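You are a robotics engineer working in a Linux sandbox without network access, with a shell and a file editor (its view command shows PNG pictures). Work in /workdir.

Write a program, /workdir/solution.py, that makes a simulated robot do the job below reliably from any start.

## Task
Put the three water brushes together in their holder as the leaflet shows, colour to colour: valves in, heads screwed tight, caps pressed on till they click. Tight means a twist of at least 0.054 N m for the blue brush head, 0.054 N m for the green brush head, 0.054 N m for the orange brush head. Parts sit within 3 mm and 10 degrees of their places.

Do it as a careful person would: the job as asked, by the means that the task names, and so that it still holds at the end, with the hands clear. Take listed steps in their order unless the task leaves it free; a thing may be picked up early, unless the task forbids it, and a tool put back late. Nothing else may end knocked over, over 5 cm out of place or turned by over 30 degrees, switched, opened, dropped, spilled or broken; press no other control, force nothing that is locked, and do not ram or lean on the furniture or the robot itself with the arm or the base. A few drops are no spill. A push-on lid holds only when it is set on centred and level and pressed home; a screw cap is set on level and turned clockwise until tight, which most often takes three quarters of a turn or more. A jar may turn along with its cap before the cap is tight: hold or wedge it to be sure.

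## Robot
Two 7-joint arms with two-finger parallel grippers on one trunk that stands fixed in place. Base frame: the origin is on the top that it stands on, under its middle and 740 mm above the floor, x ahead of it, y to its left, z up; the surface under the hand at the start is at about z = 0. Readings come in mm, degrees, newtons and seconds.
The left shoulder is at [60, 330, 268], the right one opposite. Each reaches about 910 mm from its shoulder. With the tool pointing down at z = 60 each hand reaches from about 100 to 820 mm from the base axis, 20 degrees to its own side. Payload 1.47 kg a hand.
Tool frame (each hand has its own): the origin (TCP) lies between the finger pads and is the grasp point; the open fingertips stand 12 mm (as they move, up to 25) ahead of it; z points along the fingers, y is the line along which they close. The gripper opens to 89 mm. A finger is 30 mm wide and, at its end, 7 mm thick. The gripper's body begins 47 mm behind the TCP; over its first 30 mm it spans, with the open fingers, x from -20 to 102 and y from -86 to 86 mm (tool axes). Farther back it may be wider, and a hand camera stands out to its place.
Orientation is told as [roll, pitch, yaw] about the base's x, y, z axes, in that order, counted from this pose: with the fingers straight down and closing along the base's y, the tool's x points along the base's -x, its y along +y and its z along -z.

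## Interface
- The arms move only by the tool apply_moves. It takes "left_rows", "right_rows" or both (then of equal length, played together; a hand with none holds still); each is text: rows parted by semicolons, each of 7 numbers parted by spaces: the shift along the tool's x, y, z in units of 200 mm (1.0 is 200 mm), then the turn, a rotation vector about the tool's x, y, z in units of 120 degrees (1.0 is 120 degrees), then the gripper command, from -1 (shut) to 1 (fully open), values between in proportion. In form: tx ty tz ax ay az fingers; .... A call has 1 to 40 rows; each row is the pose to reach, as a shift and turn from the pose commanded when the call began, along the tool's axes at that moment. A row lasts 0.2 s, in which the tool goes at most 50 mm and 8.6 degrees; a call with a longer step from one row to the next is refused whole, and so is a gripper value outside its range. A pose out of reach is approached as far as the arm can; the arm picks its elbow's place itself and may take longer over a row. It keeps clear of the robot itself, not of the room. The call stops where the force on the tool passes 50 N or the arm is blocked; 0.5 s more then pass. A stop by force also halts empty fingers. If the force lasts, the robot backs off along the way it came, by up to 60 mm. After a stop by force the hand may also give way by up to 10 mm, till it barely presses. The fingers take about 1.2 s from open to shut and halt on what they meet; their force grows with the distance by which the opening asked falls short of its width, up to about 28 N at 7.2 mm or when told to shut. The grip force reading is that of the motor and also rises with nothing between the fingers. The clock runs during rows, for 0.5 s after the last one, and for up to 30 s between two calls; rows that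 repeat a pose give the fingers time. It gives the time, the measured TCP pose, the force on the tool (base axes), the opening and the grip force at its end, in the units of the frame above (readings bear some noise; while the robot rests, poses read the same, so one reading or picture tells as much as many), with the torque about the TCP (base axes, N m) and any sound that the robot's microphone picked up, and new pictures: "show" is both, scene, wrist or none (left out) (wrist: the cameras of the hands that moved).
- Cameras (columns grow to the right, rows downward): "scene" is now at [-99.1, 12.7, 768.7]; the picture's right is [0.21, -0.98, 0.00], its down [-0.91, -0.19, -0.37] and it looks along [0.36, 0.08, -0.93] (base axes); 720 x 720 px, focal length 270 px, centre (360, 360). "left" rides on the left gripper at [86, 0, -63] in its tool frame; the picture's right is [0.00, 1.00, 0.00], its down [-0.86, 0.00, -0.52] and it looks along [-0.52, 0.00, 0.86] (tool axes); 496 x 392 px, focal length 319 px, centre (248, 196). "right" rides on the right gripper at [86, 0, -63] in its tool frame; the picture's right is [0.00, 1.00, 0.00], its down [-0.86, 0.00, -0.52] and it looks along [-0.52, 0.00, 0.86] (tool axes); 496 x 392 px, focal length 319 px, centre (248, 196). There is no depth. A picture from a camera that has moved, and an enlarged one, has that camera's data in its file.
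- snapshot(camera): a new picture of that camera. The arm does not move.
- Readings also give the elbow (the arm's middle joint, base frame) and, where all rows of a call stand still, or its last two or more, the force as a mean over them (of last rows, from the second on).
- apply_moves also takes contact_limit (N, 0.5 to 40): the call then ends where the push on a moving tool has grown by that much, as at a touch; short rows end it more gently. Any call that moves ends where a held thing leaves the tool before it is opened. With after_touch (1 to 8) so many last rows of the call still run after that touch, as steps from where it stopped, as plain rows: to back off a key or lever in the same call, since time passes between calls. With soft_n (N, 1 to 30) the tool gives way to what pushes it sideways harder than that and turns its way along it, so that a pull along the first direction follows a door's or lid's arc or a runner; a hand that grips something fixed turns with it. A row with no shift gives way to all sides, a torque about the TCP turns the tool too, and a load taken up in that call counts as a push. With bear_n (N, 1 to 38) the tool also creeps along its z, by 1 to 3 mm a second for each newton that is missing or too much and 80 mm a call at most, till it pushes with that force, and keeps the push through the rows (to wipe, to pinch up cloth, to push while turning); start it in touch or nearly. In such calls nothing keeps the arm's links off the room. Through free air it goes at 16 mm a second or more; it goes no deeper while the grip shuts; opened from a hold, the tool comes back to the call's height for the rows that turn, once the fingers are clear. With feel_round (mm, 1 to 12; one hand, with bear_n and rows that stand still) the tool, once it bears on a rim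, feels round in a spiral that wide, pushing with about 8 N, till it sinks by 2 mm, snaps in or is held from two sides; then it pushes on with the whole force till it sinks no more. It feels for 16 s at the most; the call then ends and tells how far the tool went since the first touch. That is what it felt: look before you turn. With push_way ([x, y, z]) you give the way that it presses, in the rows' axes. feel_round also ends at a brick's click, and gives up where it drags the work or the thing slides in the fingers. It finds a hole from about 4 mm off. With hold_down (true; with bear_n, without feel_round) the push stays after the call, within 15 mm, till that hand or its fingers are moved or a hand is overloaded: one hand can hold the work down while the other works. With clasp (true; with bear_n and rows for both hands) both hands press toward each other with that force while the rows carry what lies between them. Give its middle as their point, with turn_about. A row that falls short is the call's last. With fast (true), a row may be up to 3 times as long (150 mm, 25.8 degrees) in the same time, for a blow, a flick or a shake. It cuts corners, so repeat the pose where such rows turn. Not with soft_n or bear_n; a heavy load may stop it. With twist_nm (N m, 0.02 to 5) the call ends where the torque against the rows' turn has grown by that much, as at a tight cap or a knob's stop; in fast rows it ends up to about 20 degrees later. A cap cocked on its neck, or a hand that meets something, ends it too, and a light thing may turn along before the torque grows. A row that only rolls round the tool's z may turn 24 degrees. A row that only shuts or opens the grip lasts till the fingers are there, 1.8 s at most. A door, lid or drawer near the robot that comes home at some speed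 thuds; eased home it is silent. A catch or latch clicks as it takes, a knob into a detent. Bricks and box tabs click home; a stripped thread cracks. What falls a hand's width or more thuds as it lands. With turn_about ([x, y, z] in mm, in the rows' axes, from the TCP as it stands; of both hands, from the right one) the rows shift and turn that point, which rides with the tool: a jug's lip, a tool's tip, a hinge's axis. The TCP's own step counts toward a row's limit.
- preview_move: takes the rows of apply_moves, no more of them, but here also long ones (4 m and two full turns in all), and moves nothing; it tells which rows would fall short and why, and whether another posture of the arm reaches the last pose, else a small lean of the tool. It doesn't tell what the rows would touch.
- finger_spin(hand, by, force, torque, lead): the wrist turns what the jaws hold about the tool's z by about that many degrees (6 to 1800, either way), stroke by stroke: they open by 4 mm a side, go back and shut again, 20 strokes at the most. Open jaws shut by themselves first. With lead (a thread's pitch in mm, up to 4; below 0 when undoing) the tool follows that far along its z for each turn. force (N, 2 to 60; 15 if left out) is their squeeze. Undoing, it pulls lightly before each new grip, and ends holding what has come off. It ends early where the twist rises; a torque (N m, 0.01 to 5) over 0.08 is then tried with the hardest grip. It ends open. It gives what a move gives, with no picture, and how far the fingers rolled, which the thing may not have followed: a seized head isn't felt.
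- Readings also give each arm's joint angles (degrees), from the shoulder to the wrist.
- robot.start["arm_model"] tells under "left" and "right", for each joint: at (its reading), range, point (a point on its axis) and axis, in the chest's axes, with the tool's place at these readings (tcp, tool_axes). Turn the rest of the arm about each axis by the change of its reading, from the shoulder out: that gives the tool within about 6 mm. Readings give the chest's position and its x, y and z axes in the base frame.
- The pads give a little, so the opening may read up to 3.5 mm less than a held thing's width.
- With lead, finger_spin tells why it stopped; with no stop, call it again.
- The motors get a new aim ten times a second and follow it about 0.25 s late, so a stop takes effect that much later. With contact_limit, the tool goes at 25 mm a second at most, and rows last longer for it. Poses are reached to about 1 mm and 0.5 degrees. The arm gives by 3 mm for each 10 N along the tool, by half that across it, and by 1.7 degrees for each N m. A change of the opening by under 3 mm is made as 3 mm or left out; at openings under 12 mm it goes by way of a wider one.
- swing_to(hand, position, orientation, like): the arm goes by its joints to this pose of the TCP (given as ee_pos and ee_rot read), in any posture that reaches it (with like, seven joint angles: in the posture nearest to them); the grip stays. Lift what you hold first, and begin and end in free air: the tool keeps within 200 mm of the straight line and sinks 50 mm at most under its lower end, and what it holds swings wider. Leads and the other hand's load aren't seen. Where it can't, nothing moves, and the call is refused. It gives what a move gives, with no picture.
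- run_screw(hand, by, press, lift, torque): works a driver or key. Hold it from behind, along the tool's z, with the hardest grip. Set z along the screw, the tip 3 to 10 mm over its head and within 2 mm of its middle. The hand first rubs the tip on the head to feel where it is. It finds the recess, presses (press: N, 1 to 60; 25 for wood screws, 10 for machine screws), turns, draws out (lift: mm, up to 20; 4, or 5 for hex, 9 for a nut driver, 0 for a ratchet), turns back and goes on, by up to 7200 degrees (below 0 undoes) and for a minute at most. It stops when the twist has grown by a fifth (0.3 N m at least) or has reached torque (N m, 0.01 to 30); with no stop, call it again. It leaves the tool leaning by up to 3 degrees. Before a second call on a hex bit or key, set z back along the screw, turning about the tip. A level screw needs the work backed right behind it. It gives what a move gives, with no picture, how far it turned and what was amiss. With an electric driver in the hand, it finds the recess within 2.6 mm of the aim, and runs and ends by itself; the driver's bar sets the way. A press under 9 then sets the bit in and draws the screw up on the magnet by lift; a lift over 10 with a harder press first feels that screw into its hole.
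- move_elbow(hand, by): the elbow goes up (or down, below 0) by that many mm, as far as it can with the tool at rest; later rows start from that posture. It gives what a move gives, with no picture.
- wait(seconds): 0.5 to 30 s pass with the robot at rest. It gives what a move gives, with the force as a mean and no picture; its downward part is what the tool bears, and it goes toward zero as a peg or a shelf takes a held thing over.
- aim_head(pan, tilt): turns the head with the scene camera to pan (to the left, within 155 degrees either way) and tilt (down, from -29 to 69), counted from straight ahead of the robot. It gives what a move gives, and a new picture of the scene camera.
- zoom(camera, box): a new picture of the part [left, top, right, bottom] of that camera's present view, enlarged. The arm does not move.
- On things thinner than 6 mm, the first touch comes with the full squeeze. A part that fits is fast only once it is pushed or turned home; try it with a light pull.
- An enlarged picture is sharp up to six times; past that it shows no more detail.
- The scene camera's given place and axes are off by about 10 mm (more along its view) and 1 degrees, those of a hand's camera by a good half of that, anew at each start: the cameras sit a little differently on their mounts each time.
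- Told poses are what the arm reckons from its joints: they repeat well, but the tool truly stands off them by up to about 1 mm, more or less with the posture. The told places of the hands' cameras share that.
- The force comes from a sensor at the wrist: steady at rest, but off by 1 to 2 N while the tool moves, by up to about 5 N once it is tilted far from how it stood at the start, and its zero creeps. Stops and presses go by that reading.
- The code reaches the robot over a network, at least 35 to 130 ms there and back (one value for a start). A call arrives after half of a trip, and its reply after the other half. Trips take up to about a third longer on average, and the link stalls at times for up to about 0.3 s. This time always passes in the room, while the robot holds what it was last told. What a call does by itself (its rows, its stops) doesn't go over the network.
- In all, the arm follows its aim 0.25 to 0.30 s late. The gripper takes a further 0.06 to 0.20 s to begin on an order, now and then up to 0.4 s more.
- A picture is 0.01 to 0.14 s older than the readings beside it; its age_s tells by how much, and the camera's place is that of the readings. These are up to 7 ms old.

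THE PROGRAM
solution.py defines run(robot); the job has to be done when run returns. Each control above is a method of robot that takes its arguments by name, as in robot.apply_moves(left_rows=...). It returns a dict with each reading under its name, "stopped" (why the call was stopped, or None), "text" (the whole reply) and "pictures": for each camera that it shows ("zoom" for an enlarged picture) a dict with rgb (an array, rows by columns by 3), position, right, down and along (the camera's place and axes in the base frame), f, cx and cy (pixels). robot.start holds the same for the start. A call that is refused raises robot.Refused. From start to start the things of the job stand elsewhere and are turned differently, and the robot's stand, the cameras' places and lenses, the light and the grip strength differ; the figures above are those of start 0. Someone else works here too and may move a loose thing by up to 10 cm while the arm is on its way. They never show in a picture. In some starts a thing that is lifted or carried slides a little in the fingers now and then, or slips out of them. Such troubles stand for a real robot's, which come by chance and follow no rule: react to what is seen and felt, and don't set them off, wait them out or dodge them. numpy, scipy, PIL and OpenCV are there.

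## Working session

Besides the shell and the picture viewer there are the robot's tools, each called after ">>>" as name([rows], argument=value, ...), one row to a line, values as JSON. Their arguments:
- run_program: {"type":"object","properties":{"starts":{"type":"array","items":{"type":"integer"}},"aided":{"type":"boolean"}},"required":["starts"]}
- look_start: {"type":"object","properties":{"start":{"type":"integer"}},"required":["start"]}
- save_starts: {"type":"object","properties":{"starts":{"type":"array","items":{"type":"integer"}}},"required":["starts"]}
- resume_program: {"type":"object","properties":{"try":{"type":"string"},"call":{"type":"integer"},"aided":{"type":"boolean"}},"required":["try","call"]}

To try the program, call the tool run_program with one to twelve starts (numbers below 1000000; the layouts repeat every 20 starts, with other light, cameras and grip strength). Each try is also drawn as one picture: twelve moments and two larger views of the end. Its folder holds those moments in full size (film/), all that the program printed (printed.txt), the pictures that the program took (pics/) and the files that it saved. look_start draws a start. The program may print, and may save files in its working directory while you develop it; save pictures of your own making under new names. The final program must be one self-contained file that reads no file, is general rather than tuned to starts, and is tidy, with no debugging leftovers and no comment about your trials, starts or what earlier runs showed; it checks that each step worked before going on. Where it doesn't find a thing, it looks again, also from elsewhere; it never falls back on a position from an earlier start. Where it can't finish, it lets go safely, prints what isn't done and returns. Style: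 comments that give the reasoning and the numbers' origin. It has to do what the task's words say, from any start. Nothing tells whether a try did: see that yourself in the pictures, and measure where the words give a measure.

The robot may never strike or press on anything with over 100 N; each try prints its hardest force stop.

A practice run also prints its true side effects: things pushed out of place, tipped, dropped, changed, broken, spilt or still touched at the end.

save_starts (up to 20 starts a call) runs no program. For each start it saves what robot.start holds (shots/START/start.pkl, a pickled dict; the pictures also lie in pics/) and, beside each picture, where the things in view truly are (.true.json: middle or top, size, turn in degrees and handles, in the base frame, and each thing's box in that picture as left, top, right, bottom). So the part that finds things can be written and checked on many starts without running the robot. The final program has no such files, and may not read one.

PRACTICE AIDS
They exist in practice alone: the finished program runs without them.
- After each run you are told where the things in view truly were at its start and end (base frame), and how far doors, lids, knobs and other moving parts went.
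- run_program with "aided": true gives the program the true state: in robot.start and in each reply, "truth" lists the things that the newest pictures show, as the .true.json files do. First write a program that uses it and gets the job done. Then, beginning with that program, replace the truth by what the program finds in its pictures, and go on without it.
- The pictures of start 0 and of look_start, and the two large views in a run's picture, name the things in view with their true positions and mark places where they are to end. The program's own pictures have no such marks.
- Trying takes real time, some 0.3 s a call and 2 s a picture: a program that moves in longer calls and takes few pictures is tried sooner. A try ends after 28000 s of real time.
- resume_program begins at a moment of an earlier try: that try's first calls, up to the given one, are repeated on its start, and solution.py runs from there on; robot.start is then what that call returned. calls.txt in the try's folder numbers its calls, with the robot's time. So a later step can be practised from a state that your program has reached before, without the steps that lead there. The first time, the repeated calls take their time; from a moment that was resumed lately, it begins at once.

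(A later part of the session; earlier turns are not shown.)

```bash
cd /workdir; cat src/f_picture.py src/g_see.py
```

```text
# ---------------------------------------------------------------------------------------------------
# Pictures, and fitting a known shape to them
# ---------------------------------------------------------------------------------------------------

# Colours as (log red/green, log blue/green) less the same of the table, which cancels the light's and the
# camera's cast. The holder's and the peg board's wood has the tint of the pale orange parts.
TINTS = {"table": [(0.01, -0.01), (-0.05, 0.06)], "white": [(-0.16, 0.19)],
         "pale orange": [(0.14, -0.15)], "deep orange": [(0.52, -0.5), (0.42, -0.27)],
         "pale green": [(-0.48, -0.06)], "deep green": [(-0.84, -0.35), (-0.7, -0.22)],
         "pale blue": [(-0.38, 0.47)], "deep blue": [(-0.58, 0.77), (-0.46, 0.67)]}


def tint(rgb):
    logs = np.log(rgb + 6)  # the 6 keeps the grain of dark pixels from looking like colour
    return logs[..., ::2] - logs[..., 1:2]


def ramp(value, low, high):
    return np.clip((value - low) / (high - low), 0, 1)


def disc(radius):
    return cv2.getStructuringElement(cv2.MORPH_ELLIPSE, (2 * int(radius) + 1,) * 2)


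class Picture:
    def __init__(self, data, hand):
        self.hand, self.rgb = hand, np.asarray(data["rgb"], np.float32)
        self.told = frame(data["position"], data["along"], data["right"])
        self.focal, self.centre = data["f"], np.array([data["cx"], data["cy"]]) - 0.5
        self.size = np.array(self.rgb.shape[1::-1])
        self.root = np.sqrt(self.rgb)  # the grain is about even on this scale
        self.opening, self.robot_balls = hand.opening, hand.occluders()

    @property
    def camera(self):
        return self.told @ self.hand.camera_error

    def project(self, points):
        camera = self.camera
        seen = (points - camera[:3, 3]) @ camera[:3, :3]
        return seen[..., :2] / np.maximum(seen[..., 2:], 1) * self.focal + self.centre

    def sample(self, image, pixels):
        pixels = pixels.astype(np.float32)
        return cv2.remap(image, pixels[..., 0], pixels[..., 1], cv2.INTER_LINEAR, borderMode=cv2.BORDER_REPLICATE)

    def inside(self, pixels):
        return ((pixels > 2) & (pixels < self.size - 3)).all(-1)

    def likeness(self):
        """For each colour, how much each pixel looks like it, from 0 to 1."""
        smooth = cv2.GaussianBlur(self.rgb, (0, 0), 0.7 if self.focal < 500 else 1.2)
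        tints = tint(smooth) - self.hand.table_tint
        odds = {name: np.exp(-np.min([np.linalg.norm(tints - t, axis=-1) for t in samples], 0) / 0.035)
                for name, samples in TINTS.items()}
        total = sum(odds.values())
        maps = {name: value / total for name, value in odds.items()}
        light = smooth.max(-1) / np.percentile(smooth.max(-1), 78)
        # A shadow on wood is as dark as a valve, but keeps the wood's tint.
        coolness = tints[..., 1] - tints[..., 0]
        maps["black"] = ramp(light, 0.75, 0.45) * ramp(coolness, 0.05, 0.2) * (maps["white"] + maps["table"]) ** 0.3
        maps["white"] = maps["white"] * ramp(light, 0.45, 0.75)
        maps["table"] = maps["table"] * ramp(light, 0.2, 0.35)
        maps["finger"] = ramp(smooth.mean(-1), 105, 60)
        # From afar a standing valve is a white dot about 5 pixels wide in a dark ring about 10 wide.
        level = np.log(self.rgb[..., 2] + 6)
        undotted = cv2.morphologyEx(level, cv2.MORPH_OPEN, disc(4))
        ringed = np.minimum(level - undotted, 1.5 * cv2.morphologyEx(undotted, cv2.MORPH_BLACKHAT, disc(11)))
        maps["dot"] = cv2.dilate(ramp(ringed, 0.15, 0.6), disc(2))
        return {name: value.astype(np.float32) for name, value in maps.items()}

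    def robot_mask(self):
        mask, camera = np.zeros(self.rgb.shape[:2], np.uint8), self.camera
        depths = (self.robot_balls[:, :3] - camera[:3, 3]) @ camera[:3, 2]
        for pixel, radius, depth in zip(self.project(self.robot_balls[:, :3]), self.robot_balls[:, 3], depths):
            if depth > 2 * radius and np.abs(pixel).max() < 2e4:
                cv2.circle(mask, np.round(pixel).astype(int).tolist(), int((radius + 1.5) * self.focal / depth), 1, -1)
        return cv2.dilate(mask, disc(5))

    def edges(self, pixels, normals, reach, colours):
        """Search along an outline's outward normals for where its colours end: the offsets, and how sure.

        The colour says which edge is meant; the sharpest change of the raw picture nearby says where it lies.
        """
        pitch = max(0.25, reach / 32)
        steps = np.arange(-reach - 4, reach + 4, pitch)
        lines = pixels[:, None] + normals[:, None] * steps[:, None]
        side = normals[:, None, ::-1] * (1, -1)

        def along(image):
            return np.mean([self.sample(image, lines + k * side) for k in (-1, 0, 1)], 0)

        def smoothed(profiles, width, order):
            return ndimage.gaussian_filter1d(profiles, width / pitch, axis=1, order=order, mode="nearest") / pitch ** order

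        like = sum(along(self.likeness[name]) * (colours == name)[:, None] for name in set(colours))
        width = max(1.5, reach / 5)
        ending = np.maximum(-2.5 * width * smoothed(like, width, 1), 0)  # a full step gives about 1
        ending += 0.1 * smoothed(like, width, 0)  # an edge against a like colour counts a little
        # Shadows and shading have soft edges; taking off the slope at a coarser scale leaves the sharp ones.
        raw, fine = along(self.root), max(0.7, pitch)
        change = 3 * fine * np.linalg.norm(smoothed(raw, fine, 1) - 0.8 * smoothed(raw, fine + 2.5, 1), axis=-1)
        score = (ending + 0.08) ** 0.6 * ramp(change, 0.05, 1.5) ** 0.6 * (np.abs(steps) <= reach)
        # The outline moves as a whole, so the edges near its best common slide are preferred.
        slides = np.reshape(np.meshgrid(*[np.linspace(-reach, reach, 21)] * 2), (2, -1))
        spread = ndimage.maximum_filter1d(score, 1 + 2 * int(max(1, reach / 8) / pitch), axis=1)
        index = np.clip(np.round((normals @ slides - steps[0]) / pitch).astype(int), 0, len(steps) - 1)
        merit = np.take_along_axis(spread, index, 1).sum(0) * (1 - 0.05 * (slides ** 2).sum(0) / reach ** 2)
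        score /= 1 + ((steps - (normals @ slides[:, merit.argmax()])[:, None]) / max(1.5, reach / 3)) ** 2
        near = np.abs(steps - steps[score.argmax(1), None]) <= max(1, pitch)
        rows, best = np.arange(len(pixels)), np.clip((change * near).argmax(1), 1, len(steps) - 2)
        a, b, c = (change[rows, best + k] for k in (-1, 0, 1))
        offsets = steps[best] + pitch * np.clip((a - c) / (2 * (a - 2 * b + c) - 1e-9), -1, 1)
        return offsets, ramp(ending[rows, best], -0.15, 0.25) * ramp(b, 0.08, 0.4)


def silhouette(pieces, place, picture):
    """Points along the outline of a body of convex pieces, with the outward normals in the picture."""
    hulls, result = [], []
    for _, corners in pieces:
        pixels = picture.project(carry(place, corners)).astype(np.float32)
        order = cv2.convexHull(pixels, returnPoints=False)[:, 0]
        hulls.append((corners[np.r_[order, order[0]]], pixels[np.r_[order, order[0]]]))
    for index, (corners, pixels) in enumerate(hulls):
        sides = np.diff(pixels, axis=0) + 1e-6
        run = np.r_[0, np.cumsum(np.linalg.norm(sides, axis=1))]
        count = int(np.clip(run[-1] / 4, 12, 110))
        at = (np.arange(count) + 0.5) * run[-1] / count
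        points = np.column_stack([np.interp(at, run, c) for c in corners.T])
        normals = unit(sides[np.searchsorted(run, at) - 1, ::-1] * (1, -1))
        beyond = picture.project(carry(place, points)) + 1.5 * normals
        free = np.ones(count, bool)
        for other, (_, hull) in enumerate(hulls):
            if other != index:
                outward = np.diff(hull, axis=0)[:, ::-1] * (1, -1)
                free &= (((beyond[:, None] - hull[:-1]) * outward).sum(-1) > 0).any(1)
        result.append((pieces[index][0], points[free], normals[free]))
    return result


class Sighting:
    """The edges that one picture shows near a model's outline, within a reach in mm."""

    def __init__(self, outline, place, picture, reach, hidden=None):
        self.picture = picture
        self.scale = picture.focal / max(np.linalg.norm(place[:3, 3] - picture.camera[:3, 3]), 100)
        self.noise = max(0.6, reach * self.scale / 4)
        pieces = outline(place, picture)
        colours = np.concatenate([[colour] * len(points) for colour, points, _ in pieces])
        points, normals = (np.vstack([piece[k] for piece in pieces]) for k in (1, 2))
        pixels = picture.project(carry(place, points))
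        keep = picture.inside(pixels)
        if hidden is not None:
            keep &= ~hidden(carry(place, points), picture)
        self.points, self.pixels, self.normals, self.sure = points[keep], pixels[keep], normals[keep], np.zeros(0)
        if keep.any():
            offsets, self.sure = picture.edges(self.pixels, self.normals, max(2.0, reach * self.scale), colours[keep])
            self.pixels += offsets[:, None] * self.normals

    def misses(self, place):
        return ((self.picture.project(carry(place, self.points)) - self.pixels) * self.normals).sum(1) / self.noise


def varied(place, change, pivot=0.0):
    """A pose shifted along its own axes and turned about a point on its z axis."""
    return place @ shift(*change[:3]) @ shift(z=pivot) @ turn(*change[3:]) @ shift(z=-pivot)


def least_misses(misses, sure, change, spread):
    """One robust Gauss-Newton step that also keeps the change within its spread; with the misses left."""
    now = misses(change)
    slopes = np.column_stack([(misses(change + 0.01 * e) - now) / 0.01 for e in np.eye(len(change))])
    step, stiffness = np.zeros(len(change)), np.asarray(spread, float) ** -2
    for _ in range(8):
        # Neighbouring edge points err together, so six of them count as one measurement.
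        weights = sure / (1 + (now + slopes @ step) ** 2) / 6
        step = -np.linalg.solve(slopes.T @ (weights[:, None] * slopes) + np.diag(stiffness),
                                slopes.T @ (weights * now) + stiffness * change)
    return change + step, now + slopes @ step


def fit(outline, start, pictures, spread, reaches, hidden=None, pivot=0.0, slack=0.7):
    """Move a model from its start pose till its outline lies on the edges in the pictures.

    outline(pose, picture) lists (colour, points, normals); spread says how far (mm along, degrees about the
    model's axes) the start may be off; each reach (mm) is one round of searching for the edges. Each
    picture may slide by about slack mm, as the arm truly stands off its told pose by up to 1 mm.
    Gives the pose, and the share of the outline that lies on an edge.
    """
    def places(c):
        place = varied(start, c[:6], pivot)
        return [shift(*p.told[:3, :2] @ slide) @ place for p, slide in zip(pictures, c[6:].reshape(-1, 2))]

    change, support = np.zeros(6 + 2 * len(pictures)), 0.0
    for reach in reaches:
        seen = [Sighting(outline, place, picture, reach, hidden) for place, picture in zip(places(change), pictures)]
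        sure = np.concatenate([[]] + [s.sure for s in seen])
        if len(sure) < 8:
            return start, 0.0
        change, left = least_misses(lambda c: np.concatenate([s.misses(p) for s, p in zip(seen, places(c))]),
                                    sure, change, np.r_[spread, np.full(2 * len(pictures), slack)])
        support = np.mean(sure / (1 + (left / 1.5) ** 4))
    return varied(start, change[:6], pivot), support


def calibrate(hand, pictures, landmarks=(), hidden=None):
    """Find how the camera sits on its mount.

    The open fingers, whose place in the tool frame is known, fix it for things near the hand. Landmarks
    (outline, pose) that must stand still between the pictures fix its aim for things farther off.
    """
    y, tip = pictures[0].opening / 2, fingertip(pictures[0].opening)
    # The edges that stand against the background: the pad's end, its two long sides, the end's near side.
    edges = [((10, y, tip - 0.56), (-10, y, tip - 0.56), 12), ((-14.8, y, tip - 6), (-14.8, y, tip - 22), 12),
             ((16.1, y + 6.46, tip - 17), (16.1, y + 6.46, tip - 5), 12),
             ((15.1, y + 6, tip - 1.19), (15.1, y + 3, tip - 1.19), 3)]
    lines = [(np.linspace(a, b, n) * (1, side, 1), side) for a, b, n in edges for side in (-1, 1)]

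    def fingers(place, picture):
        ways = [side * unit(np.diff(picture.project(p[:2]), axis=0)[0]) for p, side in lines]
        normals = [np.tile((-way[1], way[0]), (len(p), 1)) for way, (p, _) in zip(ways, lines)]
        return [("finger", np.vstack([p for p, _ in lines]), np.vstack(normals))]

    # The fingers stand still in all pictures, while the background averages out.
    still = copy.copy(pictures[0])
    still.rgb, still.told = np.mean([p.rgb for p in pictures], 0), CAMERA_MOUNT
    still.root = np.sqrt(still.rgb)
    still.__dict__.pop("likeness", None)
    models = [(fingers, np.eye(4), [still], None)] + [(*mark, pictures, hidden) for mark in landmarks]
    change = np.zeros(6 * len(models))
    change[:6] = np.r_[hand.camera_error[:3, 3], rotation_vector(hand.camera_error)]

    def places(c):
        hand.camera_error = varied(np.eye(4), c[:6])
        return [np.eye(4)] + [varied(place, c[6 * k + 6:6 * k + 12]) for k, (_, place) in enumerate(landmarks)]

    def misses(c):
        return np.concatenate([s.misses(place) for place, some in zip(places(c), seen) for s in some])

    # The mount is specified to about 5 mm and half a degree; landmarks stand level on the table.
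    spread = (5, 5, 8, 0.5, 0.5, 0.5) + (5, 5, 1, 0.1, 0.1, 2) * len(landmarks)
    for reach in (4, 3, 2, 1.5, 1, 0.6) if landmarks else (14, 10, 6, 3, 1.5, 0.8, 0.6):
        seen = [[Sighting(outline, place, p, reach if outline is not fingers or not landmarks else 0.6, hide)
                 for p in shown] for place, (outline, _, shown, hide) in zip(places(change), models)]
        sure = np.concatenate([s.sure * (4 if s.picture is still else 1) for some in seen for s in some])
        change, _ = least_misses(misses, sure, change, spread)
    return places(change)[1:]


# ---------------------------------------------------------------------------------------------------
# Finding things on the table
# ---------------------------------------------------------------------------------------------------

MAP_POINTS = MAP_CORNER + MAP_CELL * np.moveaxis(np.indices(MAP_SHAPE), 0, -1)
# The holder's frame lies in its top, at the middle socket, with the colour patches on the -x side.
PATCHES = [("deep " + colour, box_corners((6.5, 16, 0)) + (-17.5, (k - 1) * SOCKET_PITCH, 0))
           for k, colour in enumerate(COLOURS)]
BOARD = [("pale orange", box_corners(BOARD_HALF))]


def outline_of(pieces, mark=None):
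    def outline(place, picture):
        found = silhouette(pieces, place, picture)
        if mark is not None and unit(picture.camera[:3, 3] - carry(place, mark[1])[0]) @ place[:3, 2] > 0.4:
            found += silhouette([mark], place, picture)
        return found
    return outline


class PlanView:
    """Wide pictures laid on a surface over the map, given by its heights."""

    def __init__(self, pictures, heights, world):
        self.points = np.dstack([MAP_POINTS, np.broadcast_to(heights, MAP_SHAPE)])
        self.views = []
        for picture in pictures:
            pixels = picture.project(self.points).astype(np.float32)
            shown = picture.inside(pixels)
            shown[shown] = ~world.hidden(self.points[shown], picture)
            self.views.append((picture, pixels, shown))
        self.count = np.sum([shown for _, _, shown in self.views], 0)

    def each(self, colour):
        return [picture.sample(picture.likeness[colour], pixels) * shown for picture, pixels, shown in self.views]

    def mean(self, colour):
        return (np.sum(self.each(colour), 0) / (self.count + 0.3)).astype(np.float32)


def best_match(pieces, maps, yaws):
    """Where the pieces, seen from above, are most filled with their colours and least surrounded by them.

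    Gives each cell's best score, up to 1, and the yaw that has it.
    """
    size = int(max(np.linalg.norm(corners[:, :2], axis=1).max() for _, corners in pieces) / MAP_CELL) + 6
    scores = []
    for yaw in yaws:
        parts = []
        for colour in maps:
            inner = np.zeros((2 * size + 1,) * 2, np.uint8)
            for corners in (corners for name, corners in pieces if name == colour):
                cells = carry(turn(z=yaw), corners)[:, 1::-1] / MAP_CELL + size
                cv2.fillConvexPoly(inner, cv2.convexHull(np.round(cells * 16).astype(np.int32)), 1, shift=4)
            around = cv2.dilate(inner, disc(8 / MAP_CELL)) - cv2.dilate(inner, disc(2 / MAP_CELL))
            parts.append(cv2.filter2D(maps[colour], -1, inner / inner.sum() - around / around.sum()))
        scores.append(np.min(parts, 0))
    return np.max(scores, 0), np.asarray(yaws)[np.argmax(scores, 0)]


def find_fixture(pieces, height, pictures, world, yaws):
    """The pose of a large thing that stands level, or None."""
    view = PlanView(pictures, height, world)
    score, yaw = best_match(pieces, {colour: view.mean(colour) for colour, _ in pieces}, yaws)
    cell = np.unravel_index(score.argmax(), MAP_SHAPE)
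    start = shift(*MAP_POINTS[cell], height) @ turn(z=yaw[cell])
    place, support = fit(outline_of(pieces), start, pictures, (6, 6, 0.5, 0.1, 0.1, 4), (7, 5, 3, 2), world.hidden)
    return place if score.max() > 0.25 and support > 0.3 else None


def add_holder(world, place):
    world.holder = place
    world.boxes["holder"] = (place @ shift(z=-HOLDER_HALF[2]), HOLDER_HALF)
    for side in (-1, 1):  # the metal tabs by which it is bolted down, and their bolts
        foot = place @ shift(0, side * (HOLDER_HALF[1] + 10), -2 * HOLDER_HALF[2])
        world.boxes[f"tab {side}"], world.boxes[f"bolt {side}"] = (foot, (11, 10, 2.5)), (foot, (4, 4, 6))


def add_board(world, place, pictures):
    """The peg board has a row of holes, a row of thin pegs and a row of thick ones."""
    def darkness(side):
        holes = carry(place, [(side * PEG_PITCH, k * PEG_PITCH, BOARD_HALF[2]) for k in (-1, 0, 1)])[None]
        return sum((p.sample(p.rgb, p.project(holes)).sum(-1) * p.inside(p.project(holes))).sum() for p in pictures)

    world.boxes["board"] = (place, BOARD_HALF)
    for row, k in itertools.product((0, max((-1, 1), key=darkness)), (-1, 0, 1)):
        peg = place @ shift(row * PEG_PITCH, k * PEG_PITCH, -BOARD_HALF[2])
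        world.boxes[f"peg {abs(row)} {k}"] = (peg, (6.5, 6.5, PEG_TOP) if row else (5, 5, PEG_TOP))


def map_table(world, pictures):
    """Where the pictures show bare table; it ends at the walls."""
    bare = np.any([cv2.blur(value, (3, 3)) > 0.6 for value in PlanView(pictures, 0, world).each("table")], 0)
    labels, _ = ndimage.label(cv2.morphologyEx(bare.astype(np.uint8), cv2.MORPH_OPEN, disc(6 / MAP_CELL)))
    world.bare = labels == np.bincount(labels[labels > 0]).argmax()
    for axis in (0, 1):
        world.walls[axis] = MAP_CORNER[axis] + MAP_CELL * np.flatnonzero(world.bare.sum(1 - axis) > 15).max()
    world.floor = 0.0
    map_clutter(world)


def map_clutter(world):
    """Whatever is neither bare table nor known is clutter, unless it is as small as a loose part."""
    points = np.dstack([MAP_POINTS, np.full(MAP_SHAPE, 8.0)])
    known = world.bare | (world.box_distance(points) < 25) | (world.part_distance(points) < 5)
    for pedestal in world.pedestals:
        known |= np.linalg.norm(MAP_POINTS - pedestal[:2], axis=-1) < 90
    clutter = cv2.morphologyEx((~known).astype(np.uint8), cv2.MORPH_OPEN, disc(26 / MAP_CELL))
    clutter = cv2.dilate(clutter, disc(16 / MAP_CELL)).astype(bool) & ~known  # gives back the rounded corners
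    world.bare |= known & (world.part_distance(points) < 5)
    world.clutter = MAP_CELL * (ndimage.distance_transform_edt(~clutter) - ndimage.distance_transform_edt(clutter))


def resting_poses(shape, foot, yaws):
    """How a part may rest over this point of the ground: lying (a head on its base and tip), or standing."""
    axes = [heading(yaw) - UP * np.sin(np.radians(shape.droop)) for yaw in yaws]
    lying = [frame(foot + UP * shape.rest_height, axis, UP) for axis in axes]
    standing = [frame(foot + UP * shape.length / 2, way * UP, heading(yaws[0])) for way in shape.stands]
    return [place @ shift(z=-shape.length / 2) for place in lying + standing]


class Search:
    """Looks for parts in wide pictures, on the table and on top of the peg board and the holder."""

    def __init__(self, pictures, world):
        self.pictures, self.world = pictures, world
        self.ground = world.ground(MAP_POINTS)
        self.low, self.high = (PlanView(pictures, self.ground + z, world) for z in (8, 18))
        # A part that lies close by clutter is at first taken for a piece of it, so its fringe counts half.
        fringe = (world.clutter > -18) & (world.clutter < 5) & ((world.walls - MAP_POINTS).min(-1) > 5)
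        self.open = np.maximum(world.fixed_distance(self.low.points) > 1, 0.5 * fringe).astype(np.float32)

    def spots(self, part):
        """Where there is something of the part's colour and size: (score, foot, yaw), the best first."""
        shape, found = part.shape, []
        lying = resting_poses(shape, np.zeros(3), [0])[0]
        cues = [([(colour, carry(lying, corners)) for colour, corners in shape.pieces], self.low, 1.0)]
        if shape.mark:  # dark specks are many, so the white dot counts for more
            cues = [([("dot", ring(4, 0))], self.high, 1.0), (cues[0][0], self.low, 0.7)]
        others = np.minimum(*(self.world.part_distance(view.points, part) for view in (self.low, self.high)))
        for pieces, view, weight in cues:
            colour = pieces[0][0]
            score, yaw = best_match(pieces, {colour: view.mean(colour) * (self.open > 0)}, range(0, 360, 10))
            score *= weight * self.open * (others > 3)
            for _ in range(5):
                cell = np.unravel_index(score.argmax(), MAP_SHAPE)
                found.append((score[cell], np.r_[MAP_POINTS[cell], self.ground[cell]], yaw[cell]))
                score[np.linalg.norm(MAP_POINTS - MAP_POINTS[cell], axis=-1) < 5 + shape.length / 3] = 0
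        return sorted((entry for entry in found if entry[0] > 0.1), key=lambda entry: -entry[0])


def fit_part(part, start, pictures, hidden, spread, reaches, slack=0.7):
    """Fit a part that may be off by spread = (mm level, mm in height, degrees)."""
    shape, (level, height, lean) = part.shape, spread
    moves = np.where(np.abs(start[2, :3]) > 0.7, height, level)
    return fit(outline_of(shape.pieces, shape.mark), start, pictures,
               (*moves, lean, lean, lean / 3 if shape.square else 1e-3), reaches, hidden, shape.length / 2, slack)


def likeliest(part, fits):
    # From above a valve's outline fits as well upside down, but upright it accounts for the dot too.
    return max(fits, key=lambda found: found[1] + (0.1 * found[0][2, 2] if part.shape.mark else 0))


def best_pose(part, foot, yaw, pictures, world, slack=0.7):
    """Try every way in which the part may rest there: the pose that fits best, and its support."""
    yaws = yaw + np.arange(0, 360, 60 if part.kind == "valve" else 180)
    pictures = [p for p in pictures if p.inside(p.project(foot))]
    fits = [fit_part(part, start, pictures, world.hidden, (4, 2, 10), (6, 4, 2.5, 1.5, 1, 0.7), slack)
            for start in resting_poses(part.shape, foot, yaws)]
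    return likeliest(part, fits)


def bedded(shape, place, world):
    """A fitted pose set right by the rule that things rest on something, mostly in a usual way."""
    middle, axis = carry(place, [(0, 0, shape.length / 2)])[0], place[:3, 2]
    usual = max(resting_poses(shape, middle * (1, 1, 0), [np.degrees(np.arctan2(axis[1], axis[0]))]),
                key=lambda option: option[:3, 2] @ axis)
    if usual[:3, 2] @ axis > np.cos(np.radians(5)):
        place = pose(usual[:3, :3], middle) @ shift(z=-shape.length / 2)
    if not shape.square and abs(axis[2]) < 0.9:
        place = frame(place[:3, 3], place[:3, 2], UP)
    along = np.linspace(0, shape.length, 25)
    under = carry(place, along[:, None] * UP)
    gaps = under[:, 2] - shape.radius_at(along) * np.sqrt(1.001 - place[2, 2] ** 2) - world.ground(under[:, :2])
    gap = gaps[gaps > -6].min(initial=6)
    return shift(z=-gap if gap < 3.5 else 0) @ place
```

```bash
cd /workdir; cat src/h_hand.py src/i_plan.py
```

```text
# ---------------------------------------------------------------------------------------------------
# Moving and looking with one hand
# ---------------------------------------------------------------------------------------------------

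LOOK_ASIDE = 25.0  # two pictures from this far to either side give the depth to a few tenths of a mm


class Hand:
    """One arm with its gripper and camera. Both hands share the dict of the latest readings."""

    def __init__(self, robot, name, readings, world):
        self.robot, self.name, self.readings, self.world = robot, name, readings, world
        self.arm = Arm(robot.start, name)
        self.other = None
        self.order = FULL_OPENING  # the opening that was asked for last
        self.held, self.in_hand = None, None  # the part in the fingers, and its pose in the tool frame
        self.way_out = None  # the pose to go back to while the fingers are down between things
        self.camera_error = np.eye(4)  # the camera's true pose in its told frame
        self.table_tint = np.zeros(2, np.float32)
        # An idle hand waits high in front of its own shoulder, where the other arm does not need to come.
        home = frame(self.arm.shoulder * (1, 1.03, 0) + (250, 0, 480), -UP, (1, 0, 0))
        postures, reached = self.arm.solve(home, self.arm.seeds(home))
        self.home = postures[np.where(reached, self.arm.strain(postures), np.inf).argmin()]

    def read(self, key):
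        return np.array(self.readings[f"{self.name}_{key}"], float)

    @property
    def tool(self):
        return pose(Rotation.from_euler("xyz", self.read("ee_rot"), degrees=True).as_matrix() @ TOOL_DOWN,
                    self.read("ee_pos"))

    @property
    def q(self):
        return np.radians(self.read("joint angles"))

    @property
    def opening(self):
        return float(self.read("grip_width"))

    def call(self, method, may_stop=False, **arguments):
        """One order to the robot; a refusal, or a stop that was not asked for, is a setback."""
        try:
            reply = getattr(self.robot, method)(**arguments)
        except self.robot.Refused as refusal:
            raise Setback(f"the robot refused {method}: {refusal}") from None
        self.readings.update(heard=None, stopped=None)
        self.readings.update(reply)
        if self.held is not None and self.opening < 2 * self.held.shape.radius - 4.5:  # the pads give 3.5 mm
            part, self.held = self.held, None
            raise Setback(f"the {part} has slipped out of the fingers")
        if reply.get("stopped") and not may_stop:
            raise Setback(reply["stopped"])
        return reply

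    # Checking postures

    def load(self, opening=None):
        """The gripper and what it holds, as balls in the tool frame."""
        balls = gripper_balls(self.opening if opening is None else opening)
        if self.held is not None:
            balls = np.vstack([balls, carry_balls(self.in_hand, self.held.shape.balls)])
        return balls

    def body(self, q=None):
        tool, upper, lower = self.arm.balls((self.q if q is None else q)[None])
        return np.vstack([upper[0], lower[0], carry_balls(tool[0], thinned(self.load()))])

    def occluders(self):
        """What of the robot may stand in this hand's pictures: its fingers, its pedestal, the other arm."""
        fingers = gripper_balls(self.opening)
        return np.vstack([carry_balls(self.tool, fingers[fingers[:, 3] < 20]), self.body()[:4], self.other.body()])

    def link_room(self, q, load, other):
        """How far the links stay from the room, and the whole arm from itself and from the other arm."""
        tool, upper, lower = self.arm.balls(q)
        gripper = carry_balls(tool, thinned(load))
        room = self.world.clearance(lower)
        # The upper arm stands on the table and can meet nothing low; only the walls count for it.
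        room = np.minimum(room, (self.world.walls - upper[..., :2] - upper[..., 3:]).min((1, 2)))
        moving = np.concatenate([upper[:, 4:], lower, gripper], 1)
        room = np.minimum(room, gap_between(moving, other) - 10)
        # The balls of neighbouring links overlap by up to 25 mm where the links themselves are clear.
        own = np.minimum(gap_between(gripper, upper), gap_between(lower[:, -6:], upper) + 10)
        own = np.minimum(own, gap_between(gripper[:, gripper[0, :, 3] < 40], lower[:, :10]) + 10)
        return np.where(own < 0, own, room)

    def room(self, q):
        """The clearance of the whole arm, with what it holds, in these postures."""
        load = self.load()
        return np.minimum(self.link_room(q, load, self.other.body()),
                          self.world.clearance(carry_balls(self.arm.forward(q)[0], load), self.held))

    def postures(self, poses, load):
        """The easiest posture from which straight moves lead through all these poses, and its cost."""
        start, reached = self.arm.solve(poses[0], self.arm.seeds(poses[0]))
        start = q = start[reached]
        cost, other = np.zeros(len(q)), self.other.body(self.other.home)
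        for goal in poses:
            if np.isinf(cost).all():
                return None, np.inf
            after, reached = self.arm.solve(goal, q, rounds=8)
            room = self.link_room(after, load, other)
            strain = self.arm.strain(after) + np.maximum(0, 1 - room / 30) * 2
            # Joints that race during a short move betray a singular posture.
            strain += np.maximum(0, np.abs(after - q).max(1) - 0.45) * 6
            cost, q = np.maximum(cost, np.where(reached & (room > 0), strain, np.inf)), after
        return (None, np.inf) if np.isinf(cost).all() else (start[cost.argmin()], cost.min())

    # Moving

    def line(self, goal, step=40.0, degrees=8.0, rest=0, **options):
        """Go straight to a pose; rest is a number of rows in which the arm settles there."""
        way = inverse(self.tool) @ goal
        move, spin = way[:3, 3], rotation_vector(way)
        count = int(np.clip(np.ceil(max(np.linalg.norm(move) / step, np.linalg.norm(spin) / degrees)), 1, 40 - rest))
        shares = np.minimum(np.arange(1, count + rest + 1) / count, 1)
        rows = ";".join(" ".join(f"{v:.5f}" for v in (*move * t / 200, *spin * t / 120,
                                                       2 * self.order / FULL_OPENING - 1)) for t in shares)
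        reply = self.call("apply_moves", may_stop=bool(options), **{f"{self.name}_rows": rows}, **options)
        if not options and np.linalg.norm(self.tool[:3, 3] - goal[:3, 3]) > 5:
            raise Setback("the arm fell short of its aim")
        return reply

    def settle(self, goal, within=0.15):
        """Poses are reached to about 1 mm but read to 0.1 mm, so small corrections do better."""
        for _ in range(4):
            self.line(goal, rest=2)
            miss = inverse(self.tool) @ goal
            if np.linalg.norm(miss[:3, 3]) < within and np.linalg.norm(rotation_vector(miss)) < 0.4:
                break

    def grip(self, opening):
        self.order = float(np.clip(opening, 0, FULL_OPENING))
        self.call("apply_moves", **{f"{self.name}_rows": f"0 0 0 0 0 0 {2 * self.order / FULL_OPENING - 1:.4f}"})

    def route(self, goal):
        """Postures that lead to the goal by straight lines in joint space, with room to spare."""
        ends = np.array([self.q, goal])
        wanted = min(25.0, self.room(ends).min() - 1)  # swing_to ends about 3 degrees off the posture asked

        def clear(a, b):
            return self.room(np.linspace(a, b, 3 + int(np.abs(a - b).max() / 0.07))).min() >= wanted

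        if clear(*ends):
            return [goal]
        tools = self.arm.forward(ends)[0]
        raised = [self.arm.solve(shift(z=z) @ tools, ends)[0] for z in (70, 160, 260)]
        scatter = np.random.default_rng(0).normal(0, 0.45, (60, 7))
        vias = np.vstack(raised + [r.mean(0) for r in raised] + [raised[1].mean(0) + scatter])
        vias = vias[np.isfinite(self.arm.strain(vias)) & (self.room(vias) >= wanted)]
        firsts, lasts = [v for v in vias if clear(ends[0], v)], [v for v in vias if clear(v, goal)]
        pairs = sorted(itertools.product(firsts, lasts),
                       key=lambda pair: np.linalg.norm(np.diff([ends[0], *pair, goal], axis=0), axis=1).sum())
        for first, last in pairs[:150]:
            if clear(first, last):
                return [first, last, goal]
        raise Setback("there is no clear way for the arm")

    def raised(self, q):
        """The posture straight above this one from which the arm can swing: 30 mm clear, or as clear as may be."""
        tools = np.array([shift(z=z) for z in range(0, 150, 20)]) @ self.arm.forward(q[None])[0][0]
        postures, reached = self.arm.solve(tools, np.tile(q, (len(tools), 1)), rounds=12)
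        room = self.room(postures)
        open_way = np.cumprod(reached & np.isfinite(self.arm.strain(postures)) & (room > min(room[0], 8) - 2)) > 0
        return postures[np.where(open_way, np.minimum(room, 30), -np.inf).argmax()] if open_way.any() else q

    def back_out(self):
        goal, self.way_out = self.way_out, None
        if goal is not None:
            self.line(goal, step=12)

    def travel(self, goal):
        """Rise, swing over a posture in pieces so short that the arm keeps to the way checked, and sink to it."""
        self.back_out()
        self.glide(self.raised(self.q))
        for via in self.route(self.raised(goal)):
            change = np.abs(via - self.q) * (1, 1, 1, 1, 1, 1, 0.4)
            if change.max() < 0.01:
                continue
            for q in np.linspace(self.q, via, 2 + int(change.max() / 1.1))[1:]:
                tool = self.arm.forward(q[None])[0][0]
                angles = Rotation.from_matrix(tool[:3, :3] @ TOOL_DOWN).as_euler("xyz", degrees=True)
                self.call("swing_to", hand=self.name, position=tool[:3, 3].tolist(),
                          orientation=angles.tolist(), like=np.degrees(q).tolist())
        self.glide(goal)

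    def glide(self, q):
        tool = self.arm.forward(q[None])[0][0]
        if np.linalg.norm(tool[:3, 3] - self.tool[:3, 3]) > 8:
            self.line(tool, step=25)

    @property
    def parked(self):
        return np.abs(self.q - self.home).max() < 0.25

    def park(self):
        if not self.parked:
            self.travel(self.home)

    def go_to(self, posture, opening=None):
        """Travel there once the other arm is out of the way; an empty hand sets its opening while in free air."""
        self.other.park()
        if opening is not None and abs(opening - self.order) > 0.5:
            self.back_out()
            self.glide(self.raised(self.q))
            self.grip(opening)
        self.travel(posture)

    # Looking

    def viewpoint(self, eye, target):
        """A posture that puts the camera at eye and aims it at target, and its cost."""
        load, best = self.load(), (None, np.inf)
        for azimuth in range(0, 360, 30):
            tool = frame(eye, np.subtract(target, eye), heading(azimuth)) @ inverse(CAMERA_MOUNT)
            if self.world.clearance(carry_balls(tool, load)) > 10:
                q, cost = self.postures([tool], load)
                if q is not None:
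                    cost += 0.15 * np.abs(q - self.q).sum() + 2 * (1 + tool[2, 2])
                    best = min(best, (q, cost), key=lambda option: option[1])
        return best

    def look_both_ways(self, around):
        """Enlarged pictures from either side of where the hand is, as far as there is room; it ends there again."""
        middle, pictures = self.tool, []
        for side in (1, -1):
            tools = middle @ np.array([shift(y=side * LOOK_ASIDE * share) for share in (0, 1 / 3, 2 / 3, 1)])
            postures, reached = self.arm.solve(tools, np.tile(self.q, (4, 1)), rounds=6)
            free = np.cumprod((reached & (self.room(postures) > 4))[1:]).sum()
            self.line(tools[free], step=25, rest=1)
            pictures.append(self.picture(around))
        self.line(middle, step=25)
        return pictures

    def picture(self, around=None):
        """A picture; given some points, an enlarged one that shows them all."""
        if around is None:
            return Picture(self.call("snapshot", camera=self.name)["pictures"][self.name], self)
        whole = self.robot.start["pictures"][self.name]
        size = np.array(whole["rgb"].shape[1::-1])
        seen = carry(inverse(self.tool @ CAMERA_MOUNT @ self.camera_error), around)
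        pixels = seen[:, :2] / np.maximum(seen[:, 2:], 1) * whole["f"] + size / 2
        half = size / 2 * np.clip((np.ptp(pixels, axis=0) / size).max(), 1 / 6, 1)  # sharp up to six times
        middle = np.clip((pixels.min(0) + pixels.max(0)) / 2, half, size - half)
        box = np.round([*(middle - half), *(middle + half)]).tolist()
        return Picture(self.call("zoom", camera=self.name, box=box)["pictures"]["zoom"], self)


# ---------------------------------------------------------------------------------------------------
# Choosing how to grip a part and how to set it in
# ---------------------------------------------------------------------------------------------------

STAND_OFF = 55.0  # how far from a part the hand looks at it before it closes in

Hold = collections.namedtuple("Hold", "tool cost fit_to_set")
Grasp = collections.namedtuple("Grasp", "hand tool opening way posture cost")


@functools.lru_cache
def holds(kind):
    """Tool poses in a part's frame that have its axis between the pads, the hand on its +x side."""
    shape, found = shape_of(kind, COLOURS[0]), []
    (first, last), tip = shape.grip, fingertip(2 * shape.radius)
    pad_middle, pad_half = np.array([0, tip - PAD_LENGTH / 2]), np.array([PAD_HALF_WIDTH, PAD_LENGTH / 2]) - PAD_CORNER
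    wanted = min(14, last - first - 0.8)  # the length of axis between the pads that holds a part straight
    axis = np.arange(-80, 80, 0.1)[:, None] * UP
    # The pads reach past the axis by depth: nearly to the table, half as far, or (standing parts) to their middle.
    depths = {shape.radius - 1.3: 0.0, shape.radius / 2: 1.5, PAD_HALF_WIDTH: 0.0}
    for lean, side, depth in itertools.product(range(0, 181, 15), (1, -1), depths):
        tool = turn(y=lean) @ frame((0, 0, 0), -UP, (side, 0, 0))
        tool[0, 3] = PAD_CORNER - depth - (pad_middle @ tool[0, :3:2] - pad_half @ np.abs(tool[0, :3:2]))
        on_pad = corner_distance(np.abs(carry(inverse(tool), axis)[:, ::2] - pad_middle) - pad_half) < PAD_CORNER
        low, high = axis[on_pad, 2][[0, -1]]
        for inset in np.linspace(0.8, last - first - wanted, 1 + int(last - first) // 14):
            rise = first + inset - low if lean <= 90 else last - inset - high
            length = min(last, high + rise) - max(first, low + rise)
            # The own camera should see the part's lower end and its seat from the side, not from above.
            view = unit((shift(z=rise) @ tool @ CAMERA_MOUNT)[:3, 3] - first * UP)
            cost = depths[depth] + 3 * max(0, 1 - length / wanted) + 1.5 * view[2] ** 2
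            found.append(Hold(shift(z=rise) @ tool, cost, lean <= 105 and (shape.square or abs(view[2]) < 0.9)))
    return found


def crowding(room, wanted):
    return 3 * np.maximum(0, 1 - room / wanted) ** 2


def plan_setting(hand, part, hold, seat):
    """From which side to set a part, held like this, on its seat: (turn about the seat, posture, cost)."""
    world, shape = hand.world, part.shape
    turns = np.array([turn(z=angle) for angle in range(0, 360, 90 if shape.square else 20)])
    tools = seat @ turns @ hold
    load = gripper_balls(2 * shape.radius + 10)
    lift = shift(z=shape.sinks + 35)
    ways = np.stack([lift @ tools, tools, tools @ shift(z=-STAND_OFF / 2), tools @ shift(z=-STAND_OFF)], 1)
    large = world.clearance(carry_balls(ways, load[load[:, 3] > 4]), part).min(1)
    fingers = world.clearance(carry_balls(tools, gripper_balls(2 * shape.radius)), part)
    best = (None, None, np.inf)
    for k in np.flatnonzero((large > 3) & (fingers > 0.3)):
        posture, cost = hand.postures(ways[k], load)
        cost += crowding(large[k], 12)
        best = min(best, (turns[k], posture, cost), key=lambda option: option[2])
    return best


def clear_grasps(part, world, to_set):
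    """The grasps for which the gripper has room, the cheapest first: (cost, hold, tool, opening, way)."""
    shape, options, chance = part.shape, [], np.random.default_rng(part.failures)
    usable = [k for k, hold in enumerate(holds(part.kind)) if hold.fit_to_set or not to_set]
    rolls = np.array([turn(z=angle) for angle in range(0, 360, 90 if shape.square else 15)])
    index, tools = np.repeat(usable, len(rolls)), np.vstack([part.pose @ rolls @ holds(part.kind)[k].tool for k in usable])
    keep = (tools[:, 2, 2] < -0.45) & (np.abs(tools[:, 2, 1]) < 0.55)
    index, tools = index[keep], tools[keep]
    # The hand closes in from above, within the plane of its pads, or else along its fingers.
    from_above = unit(UP - tools[:, 2, 1, None] * tools[:, :3, 1])
    for (play, price), (ways, toll) in itertools.product(((6, 0), (2.2, 1.2)), ((from_above, 0), (-tools[:, :3, 2], 0.5))):
        opening = 2 * (shape.radius + play)
        alive, room = np.arange(len(tools)), np.full(len(tools), np.inf)
        for back, least in ((0, 0.8), (8, 1.5), (22, 1.5), (38, 1.5), (STAND_OFF, 4)):
            balls = carry_balls(tools[alive], gripper_balls(opening))
            balls[..., :3] += back * ways[alive, None]
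            # Large balls are drawn less exactly and ride farther from the camera's aim: 3 mm more for them.
            balls[..., 3] += 3 * (balls[..., 3] > 6)
            gaps = world.clearance(balls, part)
            if back:
                room[alive] = np.minimum(room[alive], gaps)
                lifted = carry_balls(part.pose, shape.balls * (1, 1, 1, 0.8))[None].repeat(len(alive), 0)
                lifted[..., :3] += back * ways[alive, None]
                gaps[world.clearance(lifted, part) < -0.5] = 0
            alive = alive[gaps > least]
        for k in alive:
            cost = holds(part.kind)[index[k]].cost + price + toll + crowding(room[k], 7)
            cost += 5 * abs(tools[k, 2, 1]) + 8 * max(0, tools[k, 2, 2] + 0.65)
            cost += chance.uniform(0, 2 * part.failures)  # what has failed is not tried in just the same way
            options.append((cost, index[k], tools[k], opening, ways[k]))
    return sorted(options, key=lambda option: option[0])


def plan_grasp(part, hands, seat=None):
    """The best grasp of a part; with a seat, one in which it can be set there without gripping it anew."""
    settings, postures, best = {}, {}, None
    for cost, k, tool, opening, way in clear_grasps(part, hands[0].world, seat is not None):
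        if best is not None and (cost + 1 > best.cost or len(postures) > 40):
            break
        for hand in hands:
            # Grasps that differ by a few mm only are alike to the arm.
            key = (hand.name, *np.round(tool[:3, :3], 1).flat, *np.round(way, 1))
            if key not in postures:
                postures[key] = hand.postures([shift(*STAND_OFF * way) @ tool, tool], gripper_balls(opening))
            posture, total = postures[key][0], cost + postures[key][1]
            if seat is not None and total < (np.inf if best is None else best.cost):
                if (hand.name, k) not in settings:
                    settings[hand.name, k] = plan_setting(hand, part, holds(part.kind)[k].tool, seat)[2]
                total += settings[hand.name, k]
            if total < (np.inf if best is None else best.cost):
                best = Grasp(hand, inverse(part.pose) @ tool, opening, way, posture, total)
    return best


@contextlib.contextmanager
def imagined(part, place):
    """Plan as if a part were somewhere else."""
    real, part.pose = part.pose, place
    try:
        yield
    finally:
        part.pose = real


def plan_putting_aside(hand, part, hands):
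    """Where to put a held part so that it can be gripped well: (its pose there, posture)."""
    world, shape, hold = hand.world, part.shape, inverse(hand.in_hand)
    spots = np.array([(x, y, 0.0) for x in range(130, 500, 25) for y in range(-200, 450, 25)])
    # Free table at hand height is wanted, and some way off the holder, where the brushes will stand.
    space = np.minimum(world.distance(spots + 8 * UP, part, floor=False),
                       np.linalg.norm((spots - world.holder[:3, 3]) * (1, 0.6, 0), axis=1) - 55)
    merit = np.minimum(space, 100) - 0.05 * np.linalg.norm(spots - hand.tool[:3, 3], axis=1)
    upright = part.kind == "valve" and hold[2, 2] < -0.45
    load, options = gripper_balls(2 * shape.radius + 10), []
    for _ in range(5):
        foot = spots[merit.argmax()]
        merit[np.linalg.norm(spots - foot, axis=1) < 60] = -np.inf
        for yaw in range(0, 360, 45):
            place = resting_poses(shape, foot, [yaw])[1 if upright else 0]
            # Pads that reach past the part would meet the table first; the part then falls the last bit.
            place = shift(z=max(0, 1 - (carry_balls(place @ hold, load) @ (0, 0, 1, -1)).min())) @ place
            tools = [shift(z=STAND_OFF) @ place @ hold, place @ hold]
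            room = world.clearance(carry_balls(shift(z=10) @ place @ hold, load), part)
            if room > 8 and world.distance(carry(place, shape.balls[:, :3]), part, floor=False).min() > 30:
                posture, cost = hand.postures(tools, load)
                if posture is not None:
                    options.append((cost + 0.15 * np.abs(posture - hand.q).sum(), foot, yaw, place, posture))
        good = []
        for cost, foot, yaw, place, posture in sorted(options, key=lambda option: option[0])[:5]:
            with imagined(part, resting_poses(shape, foot, [yaw])[1 if upright else 0]):
                grasp = plan_grasp(part, hands, world.seat(part))
            if grasp is not None:
                good.append((grasp.cost + cost / 2, place, posture))
                if good[-1][0] < 2.5:
                    break
        if good:
            return min(good, key=lambda option: option[0])[1:]
        options = []
    raise Setback(f"there is no free place for the {part}")


def finger_room(shape, place, world, part):
    """How much room there is for the fingers on both sides of a lying part, at its best spot."""
    spots = np.linspace(shape.grip[0] + 4, shape.grip[1] - 4, 5)
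    probes = [[(up, side * (shape.radius + out), z + along) for side in (-1, 1) for along in (-10, 0, 10)
               for up, out in ((0, 5), (22, 9))] for z in spots]
    return world.distance(carry(place, probes), part, floor=False).min(1).max()


def plan_drag(part, hands):
    """How to draw a part out of a tight place with the shut fingertips on top of it.

    Drawn along its axis the part follows the fingers; drawn across, a round part rolls half as far.
    Gives the hand, its posture, the tool's pose on the part, the stroke, and the part's pose after it.
    """
    world, shape = hands[0].world, part.shape
    along = heading(part.yaw)
    across, load, options = np.cross(UP, along), gripper_balls(0), []
    crest = carry(part.pose, [np.mean(shape.grip) * UP])[0] + shape.radius * UP
    balls = carry_balls(part.pose, shape.balls)
    now = world.clearance(balls + (0, 0, 4, 0), part)
    for forth, aside in itertools.product((0, -20, 20, -40, 40), (0, -6, 6, -12, 12, -18, 18)):
        move = forth * along + aside * across
        path = [balls + (*(move * share + 4 * UP), 0) for share in (0.25, 0.5, 0.75, 1)]
        if not move.any() or world.clearance(np.vstack(path), part) < min(now, 1) - 0.5:
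            continue
        gain = min(finger_room(shape, shift(*move) @ part.pose, world, part), 12) - 0.04 * np.linalg.norm(move)
        rolled = 0 if shape.square else aside
        stroke = move + rolled * across
        for side, offset in itertools.product((1, -1), (0, -4, 4, -8, 8, -11, 11)):
            # The tips' end face is flat for 12 mm to either side; the part must stay under it while it rolls.
            if abs(offset + rolled) <= 11:
                tool = frame(crest + offset * across + fingertip(0) * UP, -UP, side * across)
                tools = np.array([shift(*stroke * share) @ tool for share in (0, 0.5, 1)])
                room = world.clearance(carry_balls(tools, load), part).min()
                if room > 1.5:
                    options.append((crowding(room, 5) + abs(offset + rolled / 2) / 20 - gain, tool, stroke, move))
    for _, tool, stroke, move in sorted(options, key=lambda option: option[0])[:30]:
        for hand in sorted(hands, key=lambda one: np.linalg.norm(one.arm.shoulder - crest)):
            posture, _ = hand.postures([shift(z=STAND_OFF) @ tool, tool, shift(*stroke) @ tool], load)
            if posture is not None:
                return hand, posture, tool, stroke, shift(*move) @ part.pose
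    raise Setback(f"the fingers cannot get at the {part}")
```

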